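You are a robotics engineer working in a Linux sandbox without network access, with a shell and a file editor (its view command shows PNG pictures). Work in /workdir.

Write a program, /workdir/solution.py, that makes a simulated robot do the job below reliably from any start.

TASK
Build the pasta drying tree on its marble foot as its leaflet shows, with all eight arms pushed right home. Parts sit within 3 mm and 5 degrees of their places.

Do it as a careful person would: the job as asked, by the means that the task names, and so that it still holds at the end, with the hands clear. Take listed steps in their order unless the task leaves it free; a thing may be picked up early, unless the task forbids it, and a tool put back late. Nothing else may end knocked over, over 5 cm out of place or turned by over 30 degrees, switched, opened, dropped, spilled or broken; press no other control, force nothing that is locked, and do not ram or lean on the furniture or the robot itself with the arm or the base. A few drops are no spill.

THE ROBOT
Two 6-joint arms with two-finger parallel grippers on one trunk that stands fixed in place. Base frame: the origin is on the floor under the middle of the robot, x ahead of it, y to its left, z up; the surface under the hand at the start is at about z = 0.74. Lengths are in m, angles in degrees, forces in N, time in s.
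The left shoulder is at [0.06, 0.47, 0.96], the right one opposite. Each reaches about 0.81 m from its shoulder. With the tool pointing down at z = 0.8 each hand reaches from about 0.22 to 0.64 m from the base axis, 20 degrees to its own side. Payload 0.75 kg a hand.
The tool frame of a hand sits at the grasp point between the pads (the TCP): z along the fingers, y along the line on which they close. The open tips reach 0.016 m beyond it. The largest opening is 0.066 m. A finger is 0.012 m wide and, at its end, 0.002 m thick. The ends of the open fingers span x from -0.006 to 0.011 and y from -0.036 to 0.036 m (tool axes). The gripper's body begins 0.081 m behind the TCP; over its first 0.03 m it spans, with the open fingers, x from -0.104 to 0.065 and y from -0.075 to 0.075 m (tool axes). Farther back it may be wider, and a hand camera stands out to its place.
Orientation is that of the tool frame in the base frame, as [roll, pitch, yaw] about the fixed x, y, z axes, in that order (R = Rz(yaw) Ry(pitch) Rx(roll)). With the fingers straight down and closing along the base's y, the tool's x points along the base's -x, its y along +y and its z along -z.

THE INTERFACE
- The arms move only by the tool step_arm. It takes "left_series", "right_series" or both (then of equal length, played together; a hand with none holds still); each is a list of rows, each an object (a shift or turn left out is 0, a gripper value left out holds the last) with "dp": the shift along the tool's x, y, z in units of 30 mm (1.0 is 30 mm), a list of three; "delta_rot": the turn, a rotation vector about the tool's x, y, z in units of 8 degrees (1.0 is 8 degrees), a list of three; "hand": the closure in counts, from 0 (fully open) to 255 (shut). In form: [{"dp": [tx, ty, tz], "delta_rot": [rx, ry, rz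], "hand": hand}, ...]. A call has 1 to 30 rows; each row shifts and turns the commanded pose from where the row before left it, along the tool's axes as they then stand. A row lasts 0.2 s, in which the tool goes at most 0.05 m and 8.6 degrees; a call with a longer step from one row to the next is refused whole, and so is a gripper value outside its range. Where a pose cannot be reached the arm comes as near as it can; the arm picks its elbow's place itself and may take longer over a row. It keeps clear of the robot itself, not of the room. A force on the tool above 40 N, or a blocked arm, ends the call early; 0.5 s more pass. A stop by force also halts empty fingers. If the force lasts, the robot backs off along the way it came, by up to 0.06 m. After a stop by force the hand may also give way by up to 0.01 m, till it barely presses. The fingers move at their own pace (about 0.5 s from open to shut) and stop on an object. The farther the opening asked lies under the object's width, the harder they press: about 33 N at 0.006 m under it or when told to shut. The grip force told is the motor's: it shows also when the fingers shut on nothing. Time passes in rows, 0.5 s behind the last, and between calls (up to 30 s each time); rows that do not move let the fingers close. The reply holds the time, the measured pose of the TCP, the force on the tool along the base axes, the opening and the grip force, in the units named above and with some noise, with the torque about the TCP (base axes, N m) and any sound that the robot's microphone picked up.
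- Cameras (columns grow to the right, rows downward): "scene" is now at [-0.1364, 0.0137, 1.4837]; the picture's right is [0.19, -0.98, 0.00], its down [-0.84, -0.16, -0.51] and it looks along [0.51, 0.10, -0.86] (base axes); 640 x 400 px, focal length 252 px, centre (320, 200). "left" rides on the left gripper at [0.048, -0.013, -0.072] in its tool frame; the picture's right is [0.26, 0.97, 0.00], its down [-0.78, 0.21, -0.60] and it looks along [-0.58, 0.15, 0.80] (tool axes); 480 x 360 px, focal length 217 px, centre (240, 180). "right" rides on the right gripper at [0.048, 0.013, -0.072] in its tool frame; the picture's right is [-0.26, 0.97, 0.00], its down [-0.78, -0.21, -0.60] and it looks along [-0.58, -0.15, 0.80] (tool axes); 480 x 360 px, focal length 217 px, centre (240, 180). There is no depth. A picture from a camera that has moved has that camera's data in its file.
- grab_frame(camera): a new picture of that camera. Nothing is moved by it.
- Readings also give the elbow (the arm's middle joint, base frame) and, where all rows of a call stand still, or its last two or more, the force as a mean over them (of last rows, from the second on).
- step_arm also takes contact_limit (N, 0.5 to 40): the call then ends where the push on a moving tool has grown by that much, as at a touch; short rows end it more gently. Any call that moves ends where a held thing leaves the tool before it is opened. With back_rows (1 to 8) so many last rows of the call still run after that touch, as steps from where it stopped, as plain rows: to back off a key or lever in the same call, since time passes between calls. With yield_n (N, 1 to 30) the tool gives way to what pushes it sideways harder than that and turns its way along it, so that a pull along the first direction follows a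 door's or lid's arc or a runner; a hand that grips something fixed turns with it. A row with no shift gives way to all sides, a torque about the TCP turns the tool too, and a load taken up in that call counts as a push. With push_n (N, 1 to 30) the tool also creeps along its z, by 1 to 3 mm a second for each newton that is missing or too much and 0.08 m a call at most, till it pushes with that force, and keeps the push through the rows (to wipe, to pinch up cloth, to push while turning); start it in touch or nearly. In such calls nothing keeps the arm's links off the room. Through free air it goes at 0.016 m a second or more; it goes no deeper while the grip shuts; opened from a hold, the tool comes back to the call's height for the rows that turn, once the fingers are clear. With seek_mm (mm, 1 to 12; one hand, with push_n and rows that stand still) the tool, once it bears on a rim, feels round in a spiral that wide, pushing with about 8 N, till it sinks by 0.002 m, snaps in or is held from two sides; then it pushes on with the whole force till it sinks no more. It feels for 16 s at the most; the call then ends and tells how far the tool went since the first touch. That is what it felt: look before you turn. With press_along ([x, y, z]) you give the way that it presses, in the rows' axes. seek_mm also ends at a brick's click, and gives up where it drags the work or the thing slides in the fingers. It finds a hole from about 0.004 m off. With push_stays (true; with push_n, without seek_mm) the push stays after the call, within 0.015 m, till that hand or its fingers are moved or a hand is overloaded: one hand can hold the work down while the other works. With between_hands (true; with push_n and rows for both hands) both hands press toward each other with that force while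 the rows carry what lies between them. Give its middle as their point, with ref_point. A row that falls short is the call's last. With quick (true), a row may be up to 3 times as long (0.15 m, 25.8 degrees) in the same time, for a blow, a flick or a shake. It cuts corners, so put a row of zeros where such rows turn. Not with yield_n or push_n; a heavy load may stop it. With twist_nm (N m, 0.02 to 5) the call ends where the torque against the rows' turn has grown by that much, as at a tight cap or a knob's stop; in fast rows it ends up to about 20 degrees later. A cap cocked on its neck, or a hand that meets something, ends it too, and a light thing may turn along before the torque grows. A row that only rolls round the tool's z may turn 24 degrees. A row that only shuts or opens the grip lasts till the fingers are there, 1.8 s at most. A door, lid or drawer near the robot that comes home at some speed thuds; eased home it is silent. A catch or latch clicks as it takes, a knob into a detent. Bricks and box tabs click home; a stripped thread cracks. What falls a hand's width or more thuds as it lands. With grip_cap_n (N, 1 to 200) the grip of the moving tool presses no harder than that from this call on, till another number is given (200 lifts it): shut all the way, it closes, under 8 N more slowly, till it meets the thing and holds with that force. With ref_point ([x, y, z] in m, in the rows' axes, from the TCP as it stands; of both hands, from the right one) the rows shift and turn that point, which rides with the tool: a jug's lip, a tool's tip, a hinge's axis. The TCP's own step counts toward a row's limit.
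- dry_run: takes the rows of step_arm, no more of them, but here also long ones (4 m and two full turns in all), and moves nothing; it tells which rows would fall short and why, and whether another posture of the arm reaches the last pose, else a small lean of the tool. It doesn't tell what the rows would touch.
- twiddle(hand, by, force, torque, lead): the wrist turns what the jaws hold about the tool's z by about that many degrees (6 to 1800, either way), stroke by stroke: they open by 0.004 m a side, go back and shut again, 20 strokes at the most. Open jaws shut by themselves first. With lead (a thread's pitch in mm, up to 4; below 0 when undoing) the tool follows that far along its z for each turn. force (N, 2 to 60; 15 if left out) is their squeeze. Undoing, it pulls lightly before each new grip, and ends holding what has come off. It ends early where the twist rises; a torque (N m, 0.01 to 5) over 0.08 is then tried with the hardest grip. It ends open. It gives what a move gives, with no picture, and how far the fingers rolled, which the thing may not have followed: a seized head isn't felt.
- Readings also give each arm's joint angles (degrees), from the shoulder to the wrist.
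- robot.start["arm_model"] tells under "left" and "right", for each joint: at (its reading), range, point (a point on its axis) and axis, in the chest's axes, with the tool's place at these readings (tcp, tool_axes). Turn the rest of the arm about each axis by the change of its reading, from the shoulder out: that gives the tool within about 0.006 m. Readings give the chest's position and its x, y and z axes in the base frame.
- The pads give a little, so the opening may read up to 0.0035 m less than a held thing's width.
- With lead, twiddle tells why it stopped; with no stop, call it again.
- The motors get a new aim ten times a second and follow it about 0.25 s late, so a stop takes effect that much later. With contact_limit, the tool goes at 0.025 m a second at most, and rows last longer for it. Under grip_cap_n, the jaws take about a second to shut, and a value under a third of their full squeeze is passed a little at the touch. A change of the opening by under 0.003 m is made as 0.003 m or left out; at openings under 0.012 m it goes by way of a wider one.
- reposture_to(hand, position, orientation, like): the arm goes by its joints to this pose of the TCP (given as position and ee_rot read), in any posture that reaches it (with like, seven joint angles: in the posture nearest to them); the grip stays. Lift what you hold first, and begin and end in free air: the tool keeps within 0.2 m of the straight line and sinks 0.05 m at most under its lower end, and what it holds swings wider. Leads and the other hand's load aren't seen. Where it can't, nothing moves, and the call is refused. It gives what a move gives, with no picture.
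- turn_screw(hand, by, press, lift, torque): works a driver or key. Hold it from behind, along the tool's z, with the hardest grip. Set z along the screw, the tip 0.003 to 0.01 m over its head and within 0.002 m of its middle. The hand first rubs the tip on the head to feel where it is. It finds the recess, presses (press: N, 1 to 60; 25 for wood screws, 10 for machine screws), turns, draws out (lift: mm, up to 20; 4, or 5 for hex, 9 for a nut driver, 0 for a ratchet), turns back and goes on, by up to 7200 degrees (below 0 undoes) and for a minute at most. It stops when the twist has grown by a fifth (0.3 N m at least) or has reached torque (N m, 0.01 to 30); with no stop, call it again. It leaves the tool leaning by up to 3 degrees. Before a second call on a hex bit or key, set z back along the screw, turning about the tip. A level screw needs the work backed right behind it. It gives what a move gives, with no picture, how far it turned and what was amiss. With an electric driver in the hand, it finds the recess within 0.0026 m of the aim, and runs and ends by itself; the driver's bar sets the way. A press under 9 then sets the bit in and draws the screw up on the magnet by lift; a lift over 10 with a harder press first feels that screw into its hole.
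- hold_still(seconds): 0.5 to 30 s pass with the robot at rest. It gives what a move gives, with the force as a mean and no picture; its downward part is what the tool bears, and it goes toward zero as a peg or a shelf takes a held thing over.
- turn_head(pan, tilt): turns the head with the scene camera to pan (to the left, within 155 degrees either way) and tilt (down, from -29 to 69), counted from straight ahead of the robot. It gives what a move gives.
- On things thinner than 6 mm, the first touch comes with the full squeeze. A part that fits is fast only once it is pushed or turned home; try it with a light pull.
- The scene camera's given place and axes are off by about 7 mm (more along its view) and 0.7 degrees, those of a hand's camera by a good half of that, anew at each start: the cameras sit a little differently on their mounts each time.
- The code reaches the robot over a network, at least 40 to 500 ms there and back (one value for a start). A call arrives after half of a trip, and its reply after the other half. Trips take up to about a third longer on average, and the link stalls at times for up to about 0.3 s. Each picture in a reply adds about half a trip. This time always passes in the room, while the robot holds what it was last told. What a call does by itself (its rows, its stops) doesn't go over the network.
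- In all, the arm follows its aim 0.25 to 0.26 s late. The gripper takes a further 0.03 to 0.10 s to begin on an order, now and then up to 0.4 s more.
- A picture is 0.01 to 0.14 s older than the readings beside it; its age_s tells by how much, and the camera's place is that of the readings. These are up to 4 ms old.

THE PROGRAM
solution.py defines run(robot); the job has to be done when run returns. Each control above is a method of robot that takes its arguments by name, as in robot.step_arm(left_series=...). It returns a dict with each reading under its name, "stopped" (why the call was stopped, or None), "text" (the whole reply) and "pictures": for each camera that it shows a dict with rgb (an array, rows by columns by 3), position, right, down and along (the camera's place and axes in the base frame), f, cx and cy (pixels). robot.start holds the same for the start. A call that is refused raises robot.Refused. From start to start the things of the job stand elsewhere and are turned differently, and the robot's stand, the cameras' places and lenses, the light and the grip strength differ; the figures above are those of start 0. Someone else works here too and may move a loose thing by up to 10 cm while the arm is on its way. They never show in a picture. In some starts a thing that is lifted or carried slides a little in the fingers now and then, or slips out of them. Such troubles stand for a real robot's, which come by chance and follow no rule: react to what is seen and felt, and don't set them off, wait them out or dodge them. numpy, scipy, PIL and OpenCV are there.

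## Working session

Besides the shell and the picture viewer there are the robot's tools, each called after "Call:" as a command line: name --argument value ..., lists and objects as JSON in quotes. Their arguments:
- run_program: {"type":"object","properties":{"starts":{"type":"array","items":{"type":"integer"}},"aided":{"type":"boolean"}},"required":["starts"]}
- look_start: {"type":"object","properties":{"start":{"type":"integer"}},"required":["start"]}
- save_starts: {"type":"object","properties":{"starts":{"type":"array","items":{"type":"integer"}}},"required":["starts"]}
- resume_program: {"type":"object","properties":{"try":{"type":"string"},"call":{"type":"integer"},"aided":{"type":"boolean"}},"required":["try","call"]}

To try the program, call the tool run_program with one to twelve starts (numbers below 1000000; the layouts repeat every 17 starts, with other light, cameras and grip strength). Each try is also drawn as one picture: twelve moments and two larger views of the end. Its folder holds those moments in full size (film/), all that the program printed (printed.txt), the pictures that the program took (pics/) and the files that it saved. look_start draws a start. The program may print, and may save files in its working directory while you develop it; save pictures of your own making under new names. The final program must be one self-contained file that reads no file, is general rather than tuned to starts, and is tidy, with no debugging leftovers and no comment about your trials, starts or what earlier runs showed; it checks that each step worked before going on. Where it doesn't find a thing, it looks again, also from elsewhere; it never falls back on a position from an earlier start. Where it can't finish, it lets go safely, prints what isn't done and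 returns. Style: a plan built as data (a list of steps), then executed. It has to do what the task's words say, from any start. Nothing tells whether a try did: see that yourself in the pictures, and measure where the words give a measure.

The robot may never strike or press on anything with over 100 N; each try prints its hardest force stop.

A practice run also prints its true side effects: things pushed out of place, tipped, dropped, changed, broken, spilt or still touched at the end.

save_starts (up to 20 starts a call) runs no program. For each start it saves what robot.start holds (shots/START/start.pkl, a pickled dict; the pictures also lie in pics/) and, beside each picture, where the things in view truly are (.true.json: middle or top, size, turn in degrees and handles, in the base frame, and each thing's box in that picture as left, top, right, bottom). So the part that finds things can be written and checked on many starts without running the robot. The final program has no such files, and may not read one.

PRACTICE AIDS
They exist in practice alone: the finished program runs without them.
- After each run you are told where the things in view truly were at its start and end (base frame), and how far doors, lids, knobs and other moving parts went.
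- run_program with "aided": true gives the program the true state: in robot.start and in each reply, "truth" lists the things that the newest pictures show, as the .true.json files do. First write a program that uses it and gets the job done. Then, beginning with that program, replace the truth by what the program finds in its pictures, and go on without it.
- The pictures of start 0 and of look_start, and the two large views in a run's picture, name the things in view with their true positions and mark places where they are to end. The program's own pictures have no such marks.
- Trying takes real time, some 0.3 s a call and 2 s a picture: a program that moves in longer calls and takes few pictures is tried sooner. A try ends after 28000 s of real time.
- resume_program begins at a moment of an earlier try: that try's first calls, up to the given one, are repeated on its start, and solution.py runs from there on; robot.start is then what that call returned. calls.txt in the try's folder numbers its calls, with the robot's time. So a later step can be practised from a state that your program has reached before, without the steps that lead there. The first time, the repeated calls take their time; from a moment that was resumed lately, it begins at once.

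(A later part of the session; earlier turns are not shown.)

```bash
cd /workdir && cat src/10_geometry.py src/20_shapes.py src/30_view.py
```

```text
"""Builds the pasta drying tree: foot, column, dark hub, four arms, spacer, teal hub, four arms, finial.

The parts are found by laying their shapes over the pictures. One filter holds their poses together with the errors
of the arms and cameras. The steps are listed in PLAN, at the end.
"""
from collections import Counter, namedtuple
from itertools import combinations, product, zip_longest

import cv2
import numpy as np
from scipy.sparse.csgraph import dijkstra
from scipy.spatial import ConvexHull

MM = 0.001
DEG = np.pi / 180
TABLE = 0.74
UP = np.array([0.0, 0.0, 1.0])


class Trouble(Exception):
    """A step did not work out."""


class Stopped(Trouble):
    """An arm met too much force."""


# ---------------------------------------------------------------- geometry

def unit(v):
    return v / (np.linalg.norm(v, axis=-1, keepdims=True) + 1e-15)


def spin(vector):
    """Rotation matrix of a rotation vector."""
    return cv2.Rodrigues(np.asarray(vector, float))[0]


def spin_of(R):
    """Rotation vector of a rotation matrix."""
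    half = np.array([R[2, 1] - R[1, 2], R[0, 2] - R[2, 0], R[1, 0] - R[0, 1]]) / 2
    return half if np.trace(R) > 2.9999 else cv2.Rodrigues(np.ascontiguousarray(R))[0].ravel()


def about_x(degrees):
    return spin([degrees * DEG, 0, 0])


def about_y(degrees):
    return spin([0, degrees * DEG, 0])


def about_z(degrees):
    return spin([0, 0, degrees * DEG])


def frame(R=np.eye(3), p=(0, 0, 0)):
    T = np.eye(4)
    T[:3, :3], T[:3, 3] = R, p
    return T


def shift(*p):
    return frame(p=np.ravel(p))


def inverse(T):
    return frame(T[:3, :3].T, -T[:3, :3].T @ T[:3, 3])


def carry(T, points):
    return np.asarray(points) @ T[:3, :3].T + T[:3, 3]


def nudge(T, twist):
    """T shifted, and turned about its own origin, along its parent's axes."""
    return frame(spin(twist[3:]) @ T[:3, :3], T[:3, 3] + twist[:3])


def gap(A, B):
    """The twist that nudges B into A."""
    return np.r_[A[:3, 3] - B[:3, 3], spin_of(A[:3, :3] @ B[:3, :3].T)]


def spatial(R, origin):
    """Maps a twist about origin, in the axes R, to one about the world's origin."""
    return np.block([[R, np.cross(origin, R.T).T], [np.zeros((3, 3)), R]])


def spread(mm, degrees):
    """Covariance of a pose with these deviations in place and turn."""
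    return np.diag(np.r_[np.ones(3) * mm * MM, np.ones(3) * degrees * DEG] ** 2)


def ramp(x, zero, one):
    return np.clip((x - zero) / (one - zero), 0, 1)


def heading(v):
    return np.arctan2(v[1], v[0]) / DEG


def level(degrees):
    return np.array([np.cos(degrees * DEG), np.sin(degrees * DEG), 0])


def wrap(degrees, period=360):
    return (degrees + period / 2) % period - period / 2


def slope_of(T):
    """The angle between a frame's z axis and its parent's."""
    return np.arccos(np.clip(T[2, 2], -1, 1)) / DEG


def pointing(p, azimuth, tilt):
    """Tool pose at p whose fingers close level and lean from straight down toward azimuth."""
    return frame(about_z(azimuth) @ about_y(-tilt) @ np.diag([-1.0, 1, -1]), p)


def from_segment(points, a, b):
    """Distance of points from the line segment between a and b."""
    along = np.clip((points - a) @ (b - a) / max((b - a) @ (b - a), 1e-12), 0, 1)
    return np.linalg.norm(points - a - np.multiply.outer(along, b - a), axis=-1)


def cuboid(*spans):
    return np.array(list(product(*spans))) * MM


def skin(hulls, pitch=7 * MM):
    """Points along the edges of convex hulls."""
    points = [np.linspace(hull[a], hull[b], int(np.linalg.norm(hull[a] - hull[b]) / pitch) + 2) for hull in hulls
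              for a, b in {pair for face in ConvexHull(hull).simplices for pair in combinations(sorted(face), 2)}]
    points = np.vstack([*hulls, *points])
    return points[np.unique(np.round(points / pitch), axis=0, return_index=True)[1]]


# ------------------------------------------------------------------ shapes

class Shape:
    """Convex solids about a z axis, with points along their edges."""

    def __init__(self, height, radius):
        self.height, self.radius = height * MM, radius * MM
        self.rows, self.solids, self.hulls, self.ball = [], [], [], None

    def edge(self, a, b, face1, face2, soft=False, pitch=2 * MM, margin=MM):
        """A soft edge shows only where it is part of the outline."""
        length = np.linalg.norm(b - a)
        count = max(1, round((length - 2 * margin) / pitch))
        for k in range(count):
            t = (margin + (length - 2 * margin) * (k + 0.5) / count) / length
            self.rows.append(np.r_[a + (b - a) * t, (b - a) / length, face1, face2, soft])

    def solid(self, normals, corners):
        self.solids.append((normals, (corners @ normals.T).max(0)))
        self.hulls.append(corners)

    def prism(self, sides, profile, soft=(), pitch=2 * MM):
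        """profile lists (radius, z) in mm from the bottom up; many sides make it round."""
        profile = np.array(profile) * MM
        angle = 2 * np.pi * np.arange(sides) / sides
        corner = np.c_[np.cos(angle + np.pi / sides), np.sin(angle + np.pi / sides)]
        corner /= np.cos(np.pi / sides) if sides <= 8 else 1
        rings = [np.c_[r * corner, np.full(sides, z)] for r, z in profile]
        walls = [unit(np.c_[dz * np.cos(angle), dz * np.sin(angle), np.full(sides, -dr)])
                 for dr, dz in np.diff(profile, axis=0)]
        faces = [np.tile(-UP, (sides, 1)), *walls, np.tile(UP, (sides, 1))]
        for j, ring in enumerate(rings):
            for i in range(sides):
                self.edge(ring[i - 1], ring[i], faces[j][i], faces[j + 1][i], j in soft, min(pitch, self.radius / 7),
                          MM if sides <= 8 else 0)
                if j < len(walls) and profile[j + 1, 1] - profile[j, 1] > 3 * MM:
                    self.edge(ring[i], rings[j + 1][i], walls[j][i], walls[j][(i + 1) % sides],
                              sides > 8, pitch)
        self.solid(np.vstack([*walls, UP, -UP]), np.vstack(rings))
        return self

    def tenon(self):
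        z = self.height / MM
        return self.prism(4, [(8, z), (8, z + 13.5), (6.5, z + 15)], soft=(2,))

    def socket(self):
        corners = [level(45 + 90 * k) * 8.3 * MM * 2 ** 0.5 for k in range(5)]
        for a, b in zip(corners, corners[1:]):
            self.edge(a, b, -UP, -UP)
        return self

    def holes(self, first):
        for out in (level(first + 90 * k) for k in range(4)):
            side = np.cross(UP, out)
            for a in np.arange(16) * np.pi / 8:
                point = out * self.radius + UP * HOLE_Z + HOLE_R * (np.cos(a) * side + np.sin(a) * UP)
                self.rows.append(np.r_[point, np.cos(a) * UP - np.sin(a) * side, out, out, False])
        return self

    def sphere(self, z, radius):
        self.ball = (UP * z, radius)
        k = np.arange(60) + 0.5
        rise, angle = 1 - k / 30, np.pi * (1 + 5 ** 0.5) * k
        normals = np.c_[np.sqrt(1 - rise ** 2)[:, None] * np.c_[np.cos(angle), np.sin(angle)], rise]
        self.solid(normals, UP * z + normals * radius * 0.97)
        return self

    def hides(self, eye, points, grow=0.0):
        """Which points lie behind this shape as seen from eye."""
        rays, hidden = points - eye, np.zeros(len(points), bool)
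        for normals, offsets in self.solids:
            rate = rays @ normals.T
            t = (offsets + grow - normals @ eye) / np.where(abs(rate) < 1e-12, 1e-12, rate)
            enter = np.where(rate < 0, t, 0).max(1).clip(0)
            leave = np.where(rate >= 0, t, 1).min(1).clip(None, 1)
            hidden |= (leave - enter) * np.linalg.norm(rays, axis=1) > 1.2 * MM
        return hidden

    def filling(self, grow):
        """Points spread over the shape's main body, grown or shrunk by this much."""
        corners = np.vstack(self.hulls if self.ball else self.hulls[:1])
        heights = np.linspace(corners[:, 2].min() - grow, corners[:, 2].max() + grow, 5 + int(self.height / 0.015))
        return np.array([level(45 * k) * (self.radius + grow) + UP * z for z in heights for k in range(8)])

    def outline(self, eye):
        """The edge points that show from eye, thinned where edges run toward it, and the edges' directions."""
        rows = self.rows = np.asarray(self.rows)
        sight = unit(eye - rows[:, :3])
        a, b = (sight * rows[:, 6:9]).sum(1), (sight * rows[:, 9:12]).sum(1)
        shown = np.where(rows[:, 12] > 0, a * b < 0, np.maximum(a, b) > 0.04)
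        across = np.sqrt(abs(1 - (sight * rows[:, 3:6]).sum(1) ** 2))
        rows = rows[shown & (across > 0.75 * (np.arange(len(rows)) * 0.618 % 1)), :6]
        if self.ball:
            centre, radius = self.ball
            toward, ratio = unit(eye - centre), radius / np.linalg.norm(eye - centre)
            u = unit(np.cross(toward, [0.01, 0, 1]))
            angle = np.arange(48)[:, None] * np.pi / 24
            out = np.cos(angle) * u + np.sin(angle) * np.cross(toward, u)
            rim = centre + radius * (toward * ratio + out * np.sqrt(1 - ratio ** 2))
            rows = np.vstack([rows, np.c_[rim, np.cross(toward, out)]])
        rows = rows[~self.hides(eye, rows[:, :3], -0.1 * MM)] if self.solids else rows
        return rows[:, :3], rows[:, 3:]


def block(sides, radius, height):
    return Shape(height, radius).prism(sides, [(radius, 0), (radius, height)]).socket()


HOLE_Z, HOLE_R, HOLE_DEPTH = 25 * MM, 6.1 * MM, 22 * MM
HALF_ARM = 75 * MM
TENON = 15 * MM
PLAY = 2.0  # degrees that a part can turn either way on its tenon
DROOP = 1.7  # degrees that an arm sinks in its hole


def turns(*degrees):
    return [frame(about_z(turn)) for turn in degrees]


# rests: the tilts at which it can lie on a table; likenesses: other poses in which it looks much the same;
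# grip: the height and the width at which it is gripped; first_hole: a hub's holes, in degrees from its tenon's faces
Kind = namedtuple("Kind", "shape colour rests likenesses grip first_hole", defaults=(None,))
KINDS = {
    "foot": Kind(Shape(26, 75).prism(64, [(75, 3), (75, 24), (73, 26)], (1, 2), 5 * MM).tenon(), "white", [0],
                 turns(*range(-40, 50, 8)), (41, 16)),
    "column": Kind(block(4, 17, 130).tenon(), "wood", [0, 79, 90, 101], [], (65, 34)),
    "dark hub": Kind(block(8, 28, 36).tenon().holes(45), "brown", [0, 90, 145, 180], turns(45), (24, 56), 45),
    "spacer": Kind(block(4, 17, 40).tenon(), "wood", [0, 90, 180], [], (25, 34)),
    "teal hub": Kind(block(8, 28, 36).tenon().holes(0), "teal", [0, 90, 145, 180], turns(45), (24, 56), 0),
    "finial": Kind(block(4, 17, 20).sphere(35 * MM, 18 * MM), "yellow", [0, 88], [], (16, 34)),
    "arm": Kind(Shape(150, 5).prism(20, [(3.6, -75), (5.1, -73.5), (5.1, 73.5), (3.6, 75)], (0, 1, 2, 3)), "wood",
                [77, 90], [shift(0, 0, slide * MM) for slide in range(-21, 22, 3)], (0, 10)),
}
RACK_HEIGHT = 21 * MM
RACK_BLOCKS = [cuboid((-50, 50), (-135, 135), (-50, 6)), cuboid((-50, -41), (-135, 135), (-50, 21)),
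               cuboid((41, 50), (-135, 135), (-50, 21))]
LYING = frame(about_y(90))
PAD = shift(-2 * MM, 0, 10 * MM)  # the middle of the finger pads, in the tool frame
APPROACH, LIFT = 75 * MM, 30 * MM  # the straight ways in to a grasp and up from it

# A finger in the tool frame (mm, y outward from its pad): its hulls, and the edges that its camera sees.
FINGER_HULLS = [
    np.array([[-3.3, 0, 17], [5, 0, 17], [6, 2.3, 17], [-3.3, 2.3, 17], [-26.5, 6.5, -49], [-26, 28, -49],
              [17.5, 6.2, -39.5], [17, 24.7, -34.7]]) * MM,
    np.array([[x, y, z] for x, z in ((-27, -49), (-27, -70), (18, -39), (24, -43), (27.5, -49), (27, -70))
              for y in (2.5 - z / 10, 31)]) * MM]
FINGER_EDGES = np.array([
    [[6.37, 2.32, 17.16], [17.01, 24.63, -34.67]], [[-3.08, 0.13, 16.7], [-26.54, 6.56, -49.13]],
    [[-3.08, 0.13, 16.7], [4.4, 0.08, 16.57]], [[0.22, 2.12, -0.85], [-19.35, 7.42, -55.51]],
    [[0.22, 2.12, -0.85], [9.1, 5.94, -42.89]]]) * MM


def both_fingers(points, width):
    return [(points + [0, width / 2, 0]) * [1, sign, 1] for sign in (1, -1)]


def finger_shape(width, edges=FINGER_EDGES):
    shape = Shape(0, 30)
    for a, b in np.concatenate(both_fingers(edges, width)):
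        shape.edge(a, b, [1, 0, 0], [0, 0, -1], pitch=2.5 * MM, margin=2.5 * MM)
    return shape


def hand_hulls(width):
    finger = [np.vstack([FINGER_HULLS[0], cuboid((-6, 11), (0, 2), (16,))]), FINGER_HULLS[1]]
    return [side for hull in finger for side in both_fingers(hull, width)] + [
        cuboid((-24, 24), (-75, 75), (-97, -66)), cuboid((24, 66), (-26, 26), (-95, -66)),
        cuboid((-106, -20), (-24, 24), (-135, -95)), cuboid((-35, 35), (-35, 35), (-235, -95))]


# ---------------------------------------------------------------- pictures

class Fit(namedtuple("Fit", "T share count information pull", defaults=(0.0, 0, None, None))):
    """A pose laid over a picture: of count visible edge points, this share was found in place."""

    @property
    def merit(self):
        return self.count * (self.share - 0.4)


class View:
    """A picture, with the means to lay shapes over its edges. Poses are in the camera's frame."""

    def __init__(self, picture, camera):
        self.rgb, self.f, self.camera = picture["rgb"], picture["f"], camera
        self.centre = np.array([picture["cx"], picture["cy"]]) - 0.5
        self.tones = cv2.GaussianBlur(self.rgb.astype(np.float32) + 40, (0, 0), 0.7)
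        self.free = np.ones(self.rgb.shape[:2], bool)
        self.glare = cv2.erode(self.rgb.min(2), np.ones((5, 5))) > 243  # no edge can show here
        self.slopes = self.colours = None
        self.chance = 0.52  # the share of a shape's edges that may be found where it is not

    def against(self, backdrop):
        """Leaves only the outline of what an earlier picture from the same place did not show."""
        change = np.log(self.tones / backdrop.tones)
        change = np.linalg.norm(change - np.median(change, axis=(0, 1)), axis=2)
        self.tones, self.chance = np.dstack([100 + 20 * np.tanh(change / 0.3)] * 3), 0.44
        return self

    def bears_out(self, fit, margin=0.0):
        return fit.count * (fit.share - self.chance) >= 7 and fit.share >= self.chance + margin

    def pixels(self, points):
        return points[..., :2] / np.maximum(points[..., 2:], 5 * MM) * self.f + self.centre

    def sample(self, image, pixels):
        """Values of image at pixels; 0 outside the picture."""
        at = np.round(pixels).astype(int)
        inside = ((at >= 3) & (at < np.array(self.free.shape[::-1]) - 3)).all(-1)
        return np.where(inside, image[at[..., 1] * inside, at[..., 0] * inside], 0)

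    def on_plane(self, image, points):
        """Values of image at points given in the room."""
        return self.sample(image * self.free, self.pixels(carry(inverse(self.camera.world()), points)))

    def colour(self, name, table_points):
        """How much each pixel looks like this colour, judged against the table top's own."""
        if self.colours is None:
            logs = np.log(cv2.GaussianBlur(self.rgb.astype(np.float32), (0, 0), 0.7) + 10)
            tints = logs[..., 0] - logs[..., 1], logs[..., 2] - logs[..., 1], logs[..., 1]
            seen = np.array([self.on_plane(tint, table_points) for tint in tints]).T
            seen = seen[(seen[:, 2] > 4.5) & (seen[:, 2] < np.log(260)) & (seen[:, 0] > -0.4)]
            if len(seen) > len(self.camera.tints):
                self.camera.tints = seen
            seen = self.camera.tints
            if len(seen) < 20:
                return np.zeros(self.free.shape)
            mint = np.median(seen[abs(seen[:, 0] - np.percentile(seen[:, 0], 20)) < 0.04], axis=0)
            red, blue, light = (tint - own for tint, own in zip(tints, mint))
            warm, yellow = ramp(red, 0.08, 0.16), -blue / np.maximum(red, 0.05)
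            self.colours = {
                "table": ramp(np.maximum(abs(red), abs(blue)), 0.09, 0.05) * ramp(light, -1.1, -0.8),
                "white": np.maximum(ramp(abs(red - 0.14), 0.11, 0.07) * ramp(blue, -0.05, 0) * ramp(light, -0.7, -0.4),
                                    self.rgb.min(2) > 245),
                "wood": warm * ramp(abs(yellow - 1.15), 0.95, 0.65) * ramp(light, -1.3, -0.9),
                "yellow": ramp(yellow, 1.7, 2.2) * ramp(blue, -0.2, -0.35),
                "brown": warm * ramp(light, -0.15, -0.3) * np.maximum(ramp(yellow, 0.65, 0.4), ramp(light, -0.9, -1.2)),
                "teal": ramp(red, -0.12, -0.22)}
        return self.colours[name]

    def cover(self, hulls, grow=0):
        """The part of the picture that these convex hulls fill."""
        mask = np.zeros(self.free.shape, np.uint8)
        for hull in hulls:
            if hull[:, 2].max() > 0.01:
                cv2.fillConvexPoly(mask, cv2.convexHull(np.round(self.pixels(hull)).astype(np.int32)), 1)
        return cv2.dilate(mask, cv2.getStructuringElement(cv2.MORPH_ELLIPSE, (2 * grow + 1,) * 2)) > 0

    def edges(self, shape, T, others=()):
        """The shape's visible edge points, their pixels and the edges' normals in the picture."""
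        points, along = shape.outline(inverse(T)[:3, 3])
        points, along = carry(T, points), along @ T[:3, :3].T
        shown = (points[:, 2] > 0.02) & (self.sample(self.free, self.pixels(points)) > 0)
        for other, there in others:
            back = inverse(there)
            shown[shown] = ~other.hides(back[:3, 3], carry(back, points[shown]), 0.8 * MM)
        points, along = points[shown], along[shown]
        pixels = self.pixels(points)
        tangent = unit(self.pixels(points + 1e-4 * along) - pixels)
        return points, pixels, np.c_[-tangent[:, 1], tangent[:, 0]]

    def match(self, pixels, normals, reach):
        """Offset and strength of the likeliest edge within reach of each pixel."""
        steps = np.arange(-reach - 1.5, reach + 1.51, 0.5)
        line = pixels[:, None] + steps[:, None] * normals[:, None]
        profile = 0
        for aside in (-1, 0, 1):
            at = (line + aside * normals[:, None, ::-1] * [1, -1]).astype(np.float32)
            profile += cv2.remap(self.tones, at, None, cv2.INTER_CUBIC, borderMode=cv2.BORDER_REPLICATE)
        profile *= 100 / profile.mean(1, keepdims=True)
        slope = np.linalg.norm(profile[:, 2:] - profile[:, :-2], axis=2)
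        before, here, after = slope[:, :-2], slope[:, 1:-1], slope[:, 2:]
        offset = steps[2:-2] + 0.25 * np.clip((before - after) / np.minimum(before - 2 * here + after, -1e-6), -1, 1)
        strength = np.where((here >= before) & (here > after), here, 0)
        best = np.arange(len(pixels)), (np.sqrt(strength) * np.exp(-0.8 * (offset / reach) ** 2)).argmax(1)
        return offset[best], strength[best]

    def fit(self, shape, T, expected, doubt, others=(), reaches=(5, 4, 3, 2.5, 2, 2)):
        """Refines T against the edges, given the pose expected with the covariance doubt."""
        prior = np.linalg.inv(doubt)
        for reach in reaches:
            points, pixels, normals = self.edges(shape, T, others)
            if len(points) < 12:
                return Fit(T)
            offset, strength = self.match(pixels, normals, reach)
            depth = points[:, 2:]
            rate = self.f * np.c_[normals / depth, -(normals * points[:, :2]).sum(1, keepdims=True) / depth ** 2]
            J = np.c_[rate, np.cross(points - T[:3, 3], rate)]
            trust = np.clip(strength / 12, 0, 1) * (strength > 2) / (0.3 * reach) ** 2
            step, pull = np.zeros(6), prior @ gap(expected, T)
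            for width in (0.5, 0.5, 0.25, 0.25, 0.25):
                weight = trust / (1 + ((offset - J @ step) / (width * reach)) ** 2) ** 2
                information = J.T @ (J * weight[:, None])
                step = np.linalg.solve(information + prior, J.T @ (weight * offset) + pull)
            T = nudge(T, step)
        rest = offset - J @ step
        found = (abs(rest) < 0.8) & (strength > 3)
        share = np.maximum(found, self.chance * self.sample(self.glare, pixels)).mean()
        return Fit(T, share, len(points), information, J.T @ (weight * rest))

    def search(self, shape, poses, span, others=()):
        """Slides each pose up to span pixels over the picture; returns them best first."""
        if self.slopes is None:
            soft = cv2.GaussianBlur(np.log(self.tones) * 100, (0, 0), 0.8)
            dx, dy = cv2.Sobel(soft, -1, 1, 0) / 8, cv2.Sobel(soft, -1, 0, 1) / 8
            maps = []
            for c, s, _ in (level(22.5 * k).astype(np.float32) for k in range(8)):
                across = (np.linalg.norm(dx * c + dy * s, axis=2) - np.linalg.norm(dy * c - dx * s, axis=2)).clip(0)
                across = np.where(self.free, across / (across + 5), 0.15).astype(np.float32)
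                maps.append(cv2.GaussianBlur(cv2.dilate(across, np.ones((3, 3))), (0, 0), 1))
            self.slopes = np.pad(maps, ((0, 0), (60, 60), (60, 60)))
        span, found = int(min(span, 60)), []
        for T in poses:
            points, pixels, normals = self.edges(shape, T, others)
            if len(points) < 12:
                continue
            kinds = np.round(np.arctan2(normals[:, 1], normals[:, 0]) * 8 / np.pi).astype(int) % 8
            score = sum(self.slopes[kind, y - span:y + span + 1, x - span:x + span + 1]
                        for kind, (x, y) in zip(kinds, np.round(pixels).astype(int) + 60)) / (len(points) + 15)
            down, right = np.array(np.unravel_index(score.argmax(), score.shape)) - span
            ray = points.mean(0) / points[:, 2].mean()
            swing = np.cross(unit(ray), unit(ray + np.array([right, down, 0]) / self.f))
            found.append((score.max(), frame(spin(swing)) @ T))
        return [T for _, T in sorted(found, key=lambda entry: -entry[0])]
```

```bash
cd /workdir && cat src/50_arm.py src/55_space.py src/60_cell.py
```

```text
# -------------------------------------------------------------------- arms

class Arm:
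    """One arm. Poses are true ones: the known errors of its readings and its friction are made up for.

    Where a method takes tip, it is that frame, given in the tool's, which goes to the pose T.
    """

    WOBBLE = spread(0.5, 0.3)

    def __init__(self, cell, side):
        self.cell, self.robot, self.side = cell, cell.robot, side
        self.sign = 1 if side == "left" else -1
        self.shoulder = shift(0.06, 0.47 * self.sign, 0.96)
        self.parked = pointing([0.25, 0.5 * self.sign, 1.1], 0, 0)
        belief = cell.belief
        self.linkage = Linkage(belief, Node(belief, cell.room, self.shoulder, spread(8, 0.15)))
        self.tool = Node(belief, self.linkage, doubt=self.WOBBLE)
        right, down = [0.256 * self.sign, 0.9667, 0], [-0.7756, 0.2055 * self.sign, -0.5968]
        mount = frame(spin(spin_of(np.c_[right, down, np.cross(right, down)])), [0.048, -0.013 * self.sign, -0.0725])
        self.camera = Camera(belief, self.tool, mount, spread(3.5, 0.3))
        self.aim = self.read = self.angles = self.width = None
        self.load = self.gripped = None  # what it holds, and at which width
        self.way, self.trim = np.zeros(6), np.zeros((2, 6))

    def take(self, reply):
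        """Takes in the readings of a reply."""
        roll, pitch, yaw = reply[self.side + "_ee_rot"]
        read = frame(about_z(yaw) @ about_y(pitch) @ about_x(roll), reply[self.side + "_position"])
        if self.read is not None:
            moved = gap(read, self.read)
            keep = np.exp(-np.linalg.norm(moved[:3]) / 0.5 - np.linalg.norm(moved[3:]) / 2)
            P, states = self.cell.belief.P, self.tool.states
            P[states] *= keep
            P[:, states] *= keep
            self.tool.blur(self.WOBBLE * (1 - keep ** 2))
            self.linkage.blur(np.eye(6) * (0.1 * DEG) ** 2 * (1 - keep ** 2))
            self.tool.T = nudge(np.eye(4), keep * gap(self.tool.T, np.eye(4)))
        self.read, self.width, self.angles = read, reply[self.side + "_grip_width"], reply[self.side + "_joint angles"]
        self.linkage.read = Linkage.solve(inverse(self.shoulder) @ read)

    @property
    def pose(self):
        return self.tool.world()

    def bearing(self, point):
        return heading(point - self.shoulder[:3, 3])

    def distance(self, points):
        return np.linalg.norm((points - self.shoulder[:3, 3])[..., :2], axis=-1)

    def joints_for(self, T):
        """The readings at which the tool truly is at T; None if it can't get there."""
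        q = Linkage.solve(inverse(self.linkage.parent.world()) @ T @ inverse(self.tool.T))
        if q is None:
            return None
        q = q - self.linkage.errors
        return q if ((q > Linkage.LOW) & (q < Linkage.HIGH)).all() else None

    def strain(self, T):
        """How awkward a pose is: 0 well inside the joints' ranges, infinite out of reach."""
        q = self.joints_for(T)
        if q is None:
            return np.inf
        beyond = np.array([(65 - q[2]) / 14, (q[2] - 145) / 7, (abs(q[3]) - 90) / 30, (30 - q[4]) / 7,
                           (q[4] - 105) / 5, (abs(q[5]) - 135) / 12]).clip(0)
        return beyond @ beyond + (abs(q[3]) + abs(q[5])) / 250 if beyond.max() < 2.5 else np.inf

    def lag(self, q, way):
        """How far each joint rests from its command, under gravity, after moving this way."""
        load = np.sin(q[1] * DEG + 0.2) + 0.6 * np.sin((q[1] + q[2]) * DEG)
        lean = Linkage.links(q)[2][:3, 2] @ level(q[0])
        sag = np.array([0, 0.05 + 1.05 * load + 0.2 * lean, 0.45, -0.4 * np.sin(q[3] * DEG), 0.15 * lean, 0])
        friction = np.array([0.11, 0.5 + 0.5 * load, 0.32, 0.15, 0.2, 0.2])
        return sag - way * friction + (self.trim[0] * (1 + way) + self.trim[1] * (1 - way)) / 2

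    def command(self, q, way=np.zeros(6)):
        """The pose to command for these readings; with no way given, the joints neither push nor creep."""
        return self.shoulder @ Linkage.links(q - self.lag(q, way))[2]

    def commands(self, path):
        """The commands that lead the joints through a list of readings."""
        aims, last, self.way = [], self.linkage.read, np.zeros(6)
        for q in path:
            moves = abs(q - last) > 0.03
            self.way, last = np.where(moves, np.sign(q - last), self.way), np.where(moves, q, last)
            aims.append(self.command(q, self.way))
        return aims

    def send(self, aims):
        """Commands these poses, a row each."""
        rows = []
        for aim in aims:
            step = gap(aim, self.aim)
            count = int(max(np.linalg.norm(step[:3]) / 0.045, np.linalg.norm(step[3:]) / (8 * DEG))) + 1
            for _ in range(count):
                axes = self.aim[:3, :3].T
                self.aim = nudge(self.aim, step / count)
                rows.append({"dp": (axes @ step[:3] / count / 0.03).tolist(),
                             "delta_rot": (axes @ step[3:] / count / (8 * DEG)).tolist()})
        for k in range(0, len(rows), 30):
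            self.play(rows[k:k + 30])

    def play(self, rows):
        reply = self.cell.take(self.robot.step_arm(**{self.side + "_series": rows}))
        stopped = reply["stopped"] or "commanded pose is now" in reply["text"]
        if stopped:
            self.reset(self.command(self.linkage.read))
        self.cell.feel()
        if stopped:
            raise Stopped(f"the {self.side} arm was stopped")

    def reset(self, T):
        """Commands a pose outright, so that the commanded pose is known again."""
        R = T[:3, :3]
        angles = [heading([R[2, 2], R[2, 1]]), -np.arcsin(R[2, 0]) / DEG, heading(R[:, 0])]
        try:
            reply = self.robot.reposture_to(hand=self.side, position=T[:3, 3].tolist(), orientation=angles,
                                            like=self.angles)
        except self.robot.Refused:
            self.aim = self.read
        else:
            self.cell.take(reply)
            self.aim = self.read if reply["stopped"] else T

    def line(self, start, T, pace, tip):
        """Joint readings along the straight way from start to T, pace apart."""
        step = gap(T, start)
        count = int(max(np.linalg.norm(step[:3]), np.linalg.norm(step[3:]) * 0.2) / pace) + 1
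        path = [self.joints_for(nudge(start, step * (k + 1) / count) @ inverse(tip)) for k in range(count)]
        if any(q is None for q in path):
            raise Trouble(f"the {self.side} arm can't reach a pose")
        return path

    def follow(self, path):
        aims = self.commands(path)
        self.send(aims + [aims[-1]] * 2 + [self.command(path[-1])])

    def glide(self, T, pace=0.012, tip=np.eye(4)):
        self.follow(self.line(self.pose @ tip, T, pace, tip))

    def push(self, poses, tip):
        """Moves the command on through these poses, wherever the tip is held up, and keeps the force."""
        aims = self.commands([q for a, b in zip(poses, poses[1:]) for q in self.line(a, b, 2.5 * MM, tip)])
        self.send(aims + [aims[-1]])

    def relax(self):
        self.send([self.command(self.linkage.read)])

    def miss(self, T, tip=np.eye(4)):
        step = gap(T, self.pose @ tip)
        return max(np.linalg.norm(step[:3]), np.linalg.norm(step[3:]) * 0.08)

    def settle(self, T, tip=np.eye(4), within=1.2 * MM):
        """Homes in on T through free air, learning the joints' friction on the way."""
        known = self.trim.copy()
        for _ in range(4):
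            if self.miss(T, tip) < within:
                break
            path = self.line(self.pose @ tip, T, 0.01, tip)
            self.follow(path)
            off = (self.linkage.read - path[-1]) * abs(self.way)
            self.trim[(self.way < 0).astype(int), np.arange(6)] += np.clip(0.35 * off, -0.2, 0.2)
        if self.linkage.read[2] < 43:  # near full stretch, a small miss is a large one in the joints
            self.trim = known

    def grip(self, width):
        if abs(width - self.width) > 3 * MM:
            self.play([{"hand": int(np.clip(255 * (1 - width / 0.066), 0, 255))}, {}])


# -------------------------------------------------------------- free space

class Space:
    """The room that an arm has between the other things.

    With width given, it is judged for the hand alone at that opening; else as it is, with its load, which may
    have slid down by sag.
    """

    def __init__(self, cell, arm, width=None, without=(), extra=(), sag=0.0):
        self.arm, self.table = arm, cell.table
        load = [part for part in cell.known() if part.rides_on(arm.tool)]
        hulls = hand_hulls(width or arm.width)
        hulls += [np.vstack([hull, hull - sag * arm.pose[2, :3]])
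                  for part in load for hull in part.hulls(inverse(arm.pose)) if width is None]
        self.planes, self.skin = [ConvexHull(hull).equations for hull in hulls], skin(hulls, 0.01)
        self.skin = np.vstack([self.skin, *hulls[:2]])
        other = cell.other(arm)
        forearm = np.linspace(*self.forearm(other, other.linkage.read)[:2], 10)
        self.points = np.vstack([carry(other.pose, skin(hand_hulls(other.width), 0.02)), *extra,
                                 *(forearm + corner for corner in cuboid(*[(-25, 25)] * 3)),
                                 *(carry(part.world(), part.skin) for part in cell.known([*load, *without]))])

    @staticmethod
    def forearm(arm, q):
        """The elbow, the wrist and the tool's pose at these readings."""
        _, points, T = Linkage.links(q + arm.linkage.errors)
        base = arm.linkage.parent.world()
        return *carry(base, points[2:4]), base @ T @ arm.tool.T

    def room(self, q):
        """The least distance to anything. That to the table top and the rack counts threefold: it is known best."""
        if q is None:
            return -np.inf
        elbow, wrist, T = self.forearm(self.arm, q)
        below, beside = self.table.clearance(carry(T, self.skin))
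        forearm = min(from_segment(self.points, elbow, wrist).min(), *self.table.clearance(np.linspace(elbow, wrist, 6)))
        local = carry(inverse(T), self.points)
        local = local[((local > self.skin.min(0) - 0.04) & (local < self.skin.max(0) + 0.04)).all(1)]
        near = [(local @ planes[:, :3].T + planes[:, 3]).max(1).min(initial=0.04) for planes in self.planes]
        return min(3 * below, beside, forearm - 0.045, *near)

    def access(self, T):
        """The least room on the hand's straight way in to T, and above it."""
        poses = [shift(UP * LIFT) @ T, *(T @ shift(0, 0, -back) for back in (0, 0.025, 0.05, APPROACH))]
        return min(self.room(self.arm.joints_for(pose)) for pose in poses)

    def passage(self, a, b):
        """Readings on the way from a to b, the joints moving evenly."""
        distance = np.linalg.norm(self.forearm(self.arm, a)[2][:3, 3] - self.forearm(self.arm, b)[2][:3, 3])
        return np.linspace(a, b, int(max(abs(b - a).max() / 5, distance / 0.03)) + 2)[1:]

    def route(self, T, margin):
        """Readings that lead to T with room to spare, by way of other poses where need be; None if none do."""
        arm = self.arm
        poses = [T, arm.parked]
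        for end in (arm.pose, T):
            axes = about_z(arm.bearing(end[:3, 3]))
            poses += [end @ shift(0, 0, -out) for out in (0.05, 0.12)]
            poses += [shift(axes @ way) @ end for way in
                      ((0, 0, 0.04), (0, 0, 0.1), (0, 0, 0.2), (-0.1, 0, 0.02), (-0.08, 0, 0.15), (-0.15, 0, 0.28),
                       (-0.04, 0.08, 0.03), (-0.04, -0.08, 0.03), (-0.18, 0, 0.05), (-0.2, 0, 0.2))]
        nodes = [arm.linkage.read, *map(arm.joints_for, poses)]
        if nodes[1] is None:
            return None
        ends = [(arm.pose[:3, 3], self.room(nodes[0])), (T[:3, 3], self.room(nodes[1]))]

        def clear(q):
            at = self.forearm(arm, q)[2][:3, 3]
            wanted = (min(room - 3 * MM, room / 2) + 10 * margin * np.linalg.norm(at - end) for end, room in ends)
            return self.room(q) > min(margin, *wanted)

        nodes = np.array(nodes[:2] + [q for q in nodes[2:] if q is not None and clear(q)])
        lengths = np.linalg.norm((nodes[:, None] - nodes) * [1, 1, 1, 0.4, 0.5, 0.3], axis=2) + 5
        checked = set()
        while True:
            cost, before = dijkstra(lengths, indices=1, return_predecessors=True)
            if np.isinf(cost[0]):
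                return None
            legs = [(0, before[0])]
            while legs[-1][1] != 1:
                legs.append((legs[-1][1], before[legs[-1][1]]))
            for a, b in legs:
                if (a, b) not in checked and not all(map(clear, self.passage(nodes[a], nodes[b]))):
                    lengths[a, b] = lengths[b, a] = np.inf
                    break
                checked.add((a, b))
            else:
                return [q for a, b in legs for q in (*self.passage(nodes[a], nodes[b]), nodes[b])]


# --------------------------------------------------------------- work cell

MISSES = 4  # after so many tries at its fit, a part is put down and gripped anew


class Cell(Sight):
    """Moves the hands through free air, and looks with them and the head."""

    def __init__(self, robot):
        super().__init__()
        self.robot, self.foot = robot, self.parts["foot"]
        self.left, self.right = self.arms = Arm(self, "left"), Arm(self, "right")
        self.head = Camera(self.belief)
        self.take(robot.start)

    def other(self, arm):
        return self.right if arm is self.left else self.left

    def take(self, reply):
        for arm in self.arms:
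            arm.take(reply)
        return reply

    def feel(self):
        """Checks that the hands still have what they gripped. A part may swing square, or be caught by its tenon."""
        for arm in self.arms:
            part = arm.load
            if part is None or abs(arm.width - arm.gripped) < 4 * MM:
                continue
            if part.host is None and abs(arm.width - part.width) < 4 * MM:
                arm.gripped = arm.width
            elif part.host is None and 0.012 < arm.width < 0.02 < arm.gripped:
                part.T = part.T @ shift(0, 0, part.kind.grip[0] * MM - part.shape.height - TENON)
                part.misses, arm.gripped = MISSES, arm.width
            else:
                arm.load = None
                (part.reseat if part.host else part.lose)()
                arm.grip(part.opening)
            raise Trouble(f"the {part.name} slipped in the {arm.side} hand")

    def travel(self, arm, T):
        if arm.miss(T) < 0.01:
            return
        for sag, margin in ((0.025, 0.02), (0, 0.02), (0, 0.006))[arm.load is None:]:
            path = Space(self, arm, sag=sag).route(T, margin)
            if path:
                break
        else:
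            raise Trouble(f"the {arm.side} arm finds no clear way")
        arm.follow(path)
        if arm.miss(T) > 0.03:
            arm.reset(arm.command(arm.linkage.read))
            raise Trouble(f"the {arm.side} arm was held up on its way")

    def park(self, arm):
        if not (arm.load and arm.load.host):
            self.travel(arm, arm.parked)

    def picture(self, arm):
        """A picture from this hand, with both hands' fingers masked."""
        view = View(self.robot.grab_frame(camera=arm.side)["pictures"][arm.side], arm.camera)
        for each in self.arms:
            T = inverse(arm.camera.world()) @ each.pose
            view.free &= ~view.cover([carry(T, side) for hull in FINGER_HULLS
                                      for side in both_fingers(hull, each.width)], 2)
        return view

    def overview(self):
        """A picture from the head, with the arms out of its way."""
        if self.head.parent is None:
            self.robot.turn_head(pan=0, tilt=50)
        for arm in self.arms if self.table else ():
            self.park(arm)
        picture = self.robot.grab_frame(camera="scene")["pictures"]["scene"]
        if self.head.parent is None:
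            axes = spin(spin_of(np.c_[picture["right"], picture["down"], picture["along"]]))
            self.head.place(self.room, frame(axes, picture["position"]), spread(10, 0.8))
        return View(picture, self.head)

    def lookouts(self):
        """Pictures of the whole table from the hands, one after the other."""
        for arm in self.arms if self.table else ():
            self.park(arm)
        for arm in self.arms:
            for tilt in (0, 30):
                arm.reset(pointing([0.3, 0.25 * arm.sign, 1.1], 0, tilt))
                yield self.picture(arm)
            arm.reset(arm.parked)

    def chart(self, overview):
        """Finds the table's edges in the head's picture, else with the hands."""
        return Table([overview] if Table.shows_in(overview) else self.lookouts())

    def calibrate(self, arm):
        """Finds how the hand's camera sits, from the open fingers in its picture."""
        view = self.picture(arm)
        view.free[:] = True
        T, G = self.belief.relative(arm.tool, arm.camera)
        points, _, normals = view.edges(finger_shape(arm.width, FINGER_EDGES[:3]), T)
        light = view.rgb.max(2)
        dark = cv2.GaussianBlur((light < 0.6 * np.percentile(light, 75)).astype(np.float32), (0, 0), 1.5)
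        shifts = np.mgrid[-12:13, -12:13, -12:13].reshape(3, -1).T * MM
        pixels = view.pixels(points[::2] + shifts[:, None])
        contrast = abs(view.sample(dark, pixels + 2.5 * normals[::2]) - view.sample(dark, pixels - 2.5 * normals[::2]))
        start = shift(shifts[contrast.mean(1).argmax()]) @ T
        fit = view.fit(finger_shape(arm.width), start, T, G @ self.belief.P @ G.T + spread(0.1, 0.01))
        if fit.share > 0.7:
            self.belief.learn(arm.tool, arm.camera, fit.T, fit.information, fit.pull)
        return fit.share > 0.7

    def handiest(self, point):
        return min(self.arms, key=lambda arm: arm.distance(point) + (arm.load is not None))

    def peer(self, arm, point, side=0, height=0.19):
        """A picture of a point from the hand, at this height over it and turned to this side where it can be."""
        options = []
        for rise, turn, tilt in product((0, 0.1, 0.2), (0, -30, 30, -60, 60), (0, 15, -15, 30, 45)):
            T = pointing([0, 0, 0], arm.bearing(point) + side + turn, tilt)
            eye, ray = carry(T, arm.camera.T[:3, 3]), T[:3, :3] @ about_y(-15)[:, 2]
            distance = (height + rise + eye[2]) / -ray[2]
            T[:3, 3] = point - distance * ray - eye
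            options.append((arm.strain(T) + 25 * distance + abs(turn) / 20, T))
        space = Space(self, arm)
        for cost, T in sorted(options, key=lambda option: option[0]):
            if cost < np.inf and space.room(arm.joints_for(T)) > 0.025:
                self.travel(arm, T)
                return self.picture(arm)
        return None

    def scan(self, view):
        """Brings the loose parts in a picture up to date, and looks for the lost ones.

        The arms on the rack look alike, so they are left to one camera: two might not mean the same arm.
        """
        racked = view.camera is self.right.camera
        for part in self.loose():
            if part.parent is not None and (racked or not part.is_arm) and self.shown(view, part) > 0.5:
                part.absences = 0 if self.track(view, part) else part.absences + self.in_plain_view(view, part, 0.42)
                if part.absences > 1 or part.absences and self.vanished(view, part):
                    self.mislay(part)
        for part in self.parts.values():
            if part.parent is None and not part.is_arm:
                self.find(view, part, part.may_have_fallen)
        self.find_arms(view, racked)

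    def whereabouts(self, part, overview):
        """Where to look for a lost part: where it last was, where the head sees its colour, and then everywhere."""
        if part.at.any():
            yield np.r_[part.at[:2], TABLE]
        for T, *_ in list(self.candidates(overview or self.overview(), part, part.may_have_fallen)):
            yield np.r_[carry(T, part.skin.mean(0))[:2], TABLE]
        for y in np.linspace(self.table.left - 0.12, self.table.right + 0.12, 5):
            for x in (self.table.front + 0.07, min(self.table.backs) - 0.1):
                yield np.array([x, y, TABLE])

    def seek(self, part, overview=None):
        """Looks round the table until a lost part is found; of the arms, any one will do."""
        lost = len(self.known())
        for k, point in enumerate(self.whereabouts(part, overview)):
            arm = self.handiest(point)
            self.park(self.other(arm))
            view = self.peer(arm, point, (0, 25, -25)[k % 3])
            if view:
                self.scan(view)
            if part.parent is not None or part.is_arm and len(self.known()) > lost:
                return
        raise Trouble(f"the {part.name} is not to be found")

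    def mislay(self, part):
        """Gives up the place of a part and of what is on it; the loose arms go together."""
        for each in self.known():
            if part in (each, *each.below()) or part.is_arm and each.is_arm and each.parent is part.parent is self.room:
                if each is not part:
                    each.lose()
        part.lose()
        for arm in self.arms:
            if arm.load and arm.load.parent is None:
                arm.load = None

    def confirm(self, arm, part, view=None):
        """Measures a part from where the hand is, and raises if it or its neighbours aren't as they were taken to be."""
        view = view or self.picture(arm)
        if not self.track(view, part):
            self.doubt(arm, part, view)
        if part.host:
            self.track(view, part.host)
        elif self.reconsider(view, part) > 15:
            raise Trouble(f"the {part.name} is turned another way")
        for other in self.loose():
            if other is not part and not other.is_arm and self.vanished(view, other):
                self.mislay(other)
                self.scan(view)
                raise Trouble(f"the {other.name} is no longer where it was")

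    def inspect(self, part, side):
        """Measures a loose part from near, with the hand that is best placed for it."""
        arm = self.handiest(part.at)
        self.park(self.other(arm))
        view = self.peer(arm, part.at, side, 0.14)
        if view and self.shown(view, part) > 0.5:
            self.confirm(arm, part, view)

    def doubt(self, arm, part, view):
        """Deals with a part that was not seen in its place: a loose one is looked for, a fitted one looked at again."""
        for side in (35, -35) if part.host else ():
            view = self.peer(arm, part.at, side, 0.1) or view
            if self.track(view, part):
                break
        else:
            self.mislay(part)
            self.scan(view)
        raise Trouble(f"the {part.name} was not seen where it should be")
```

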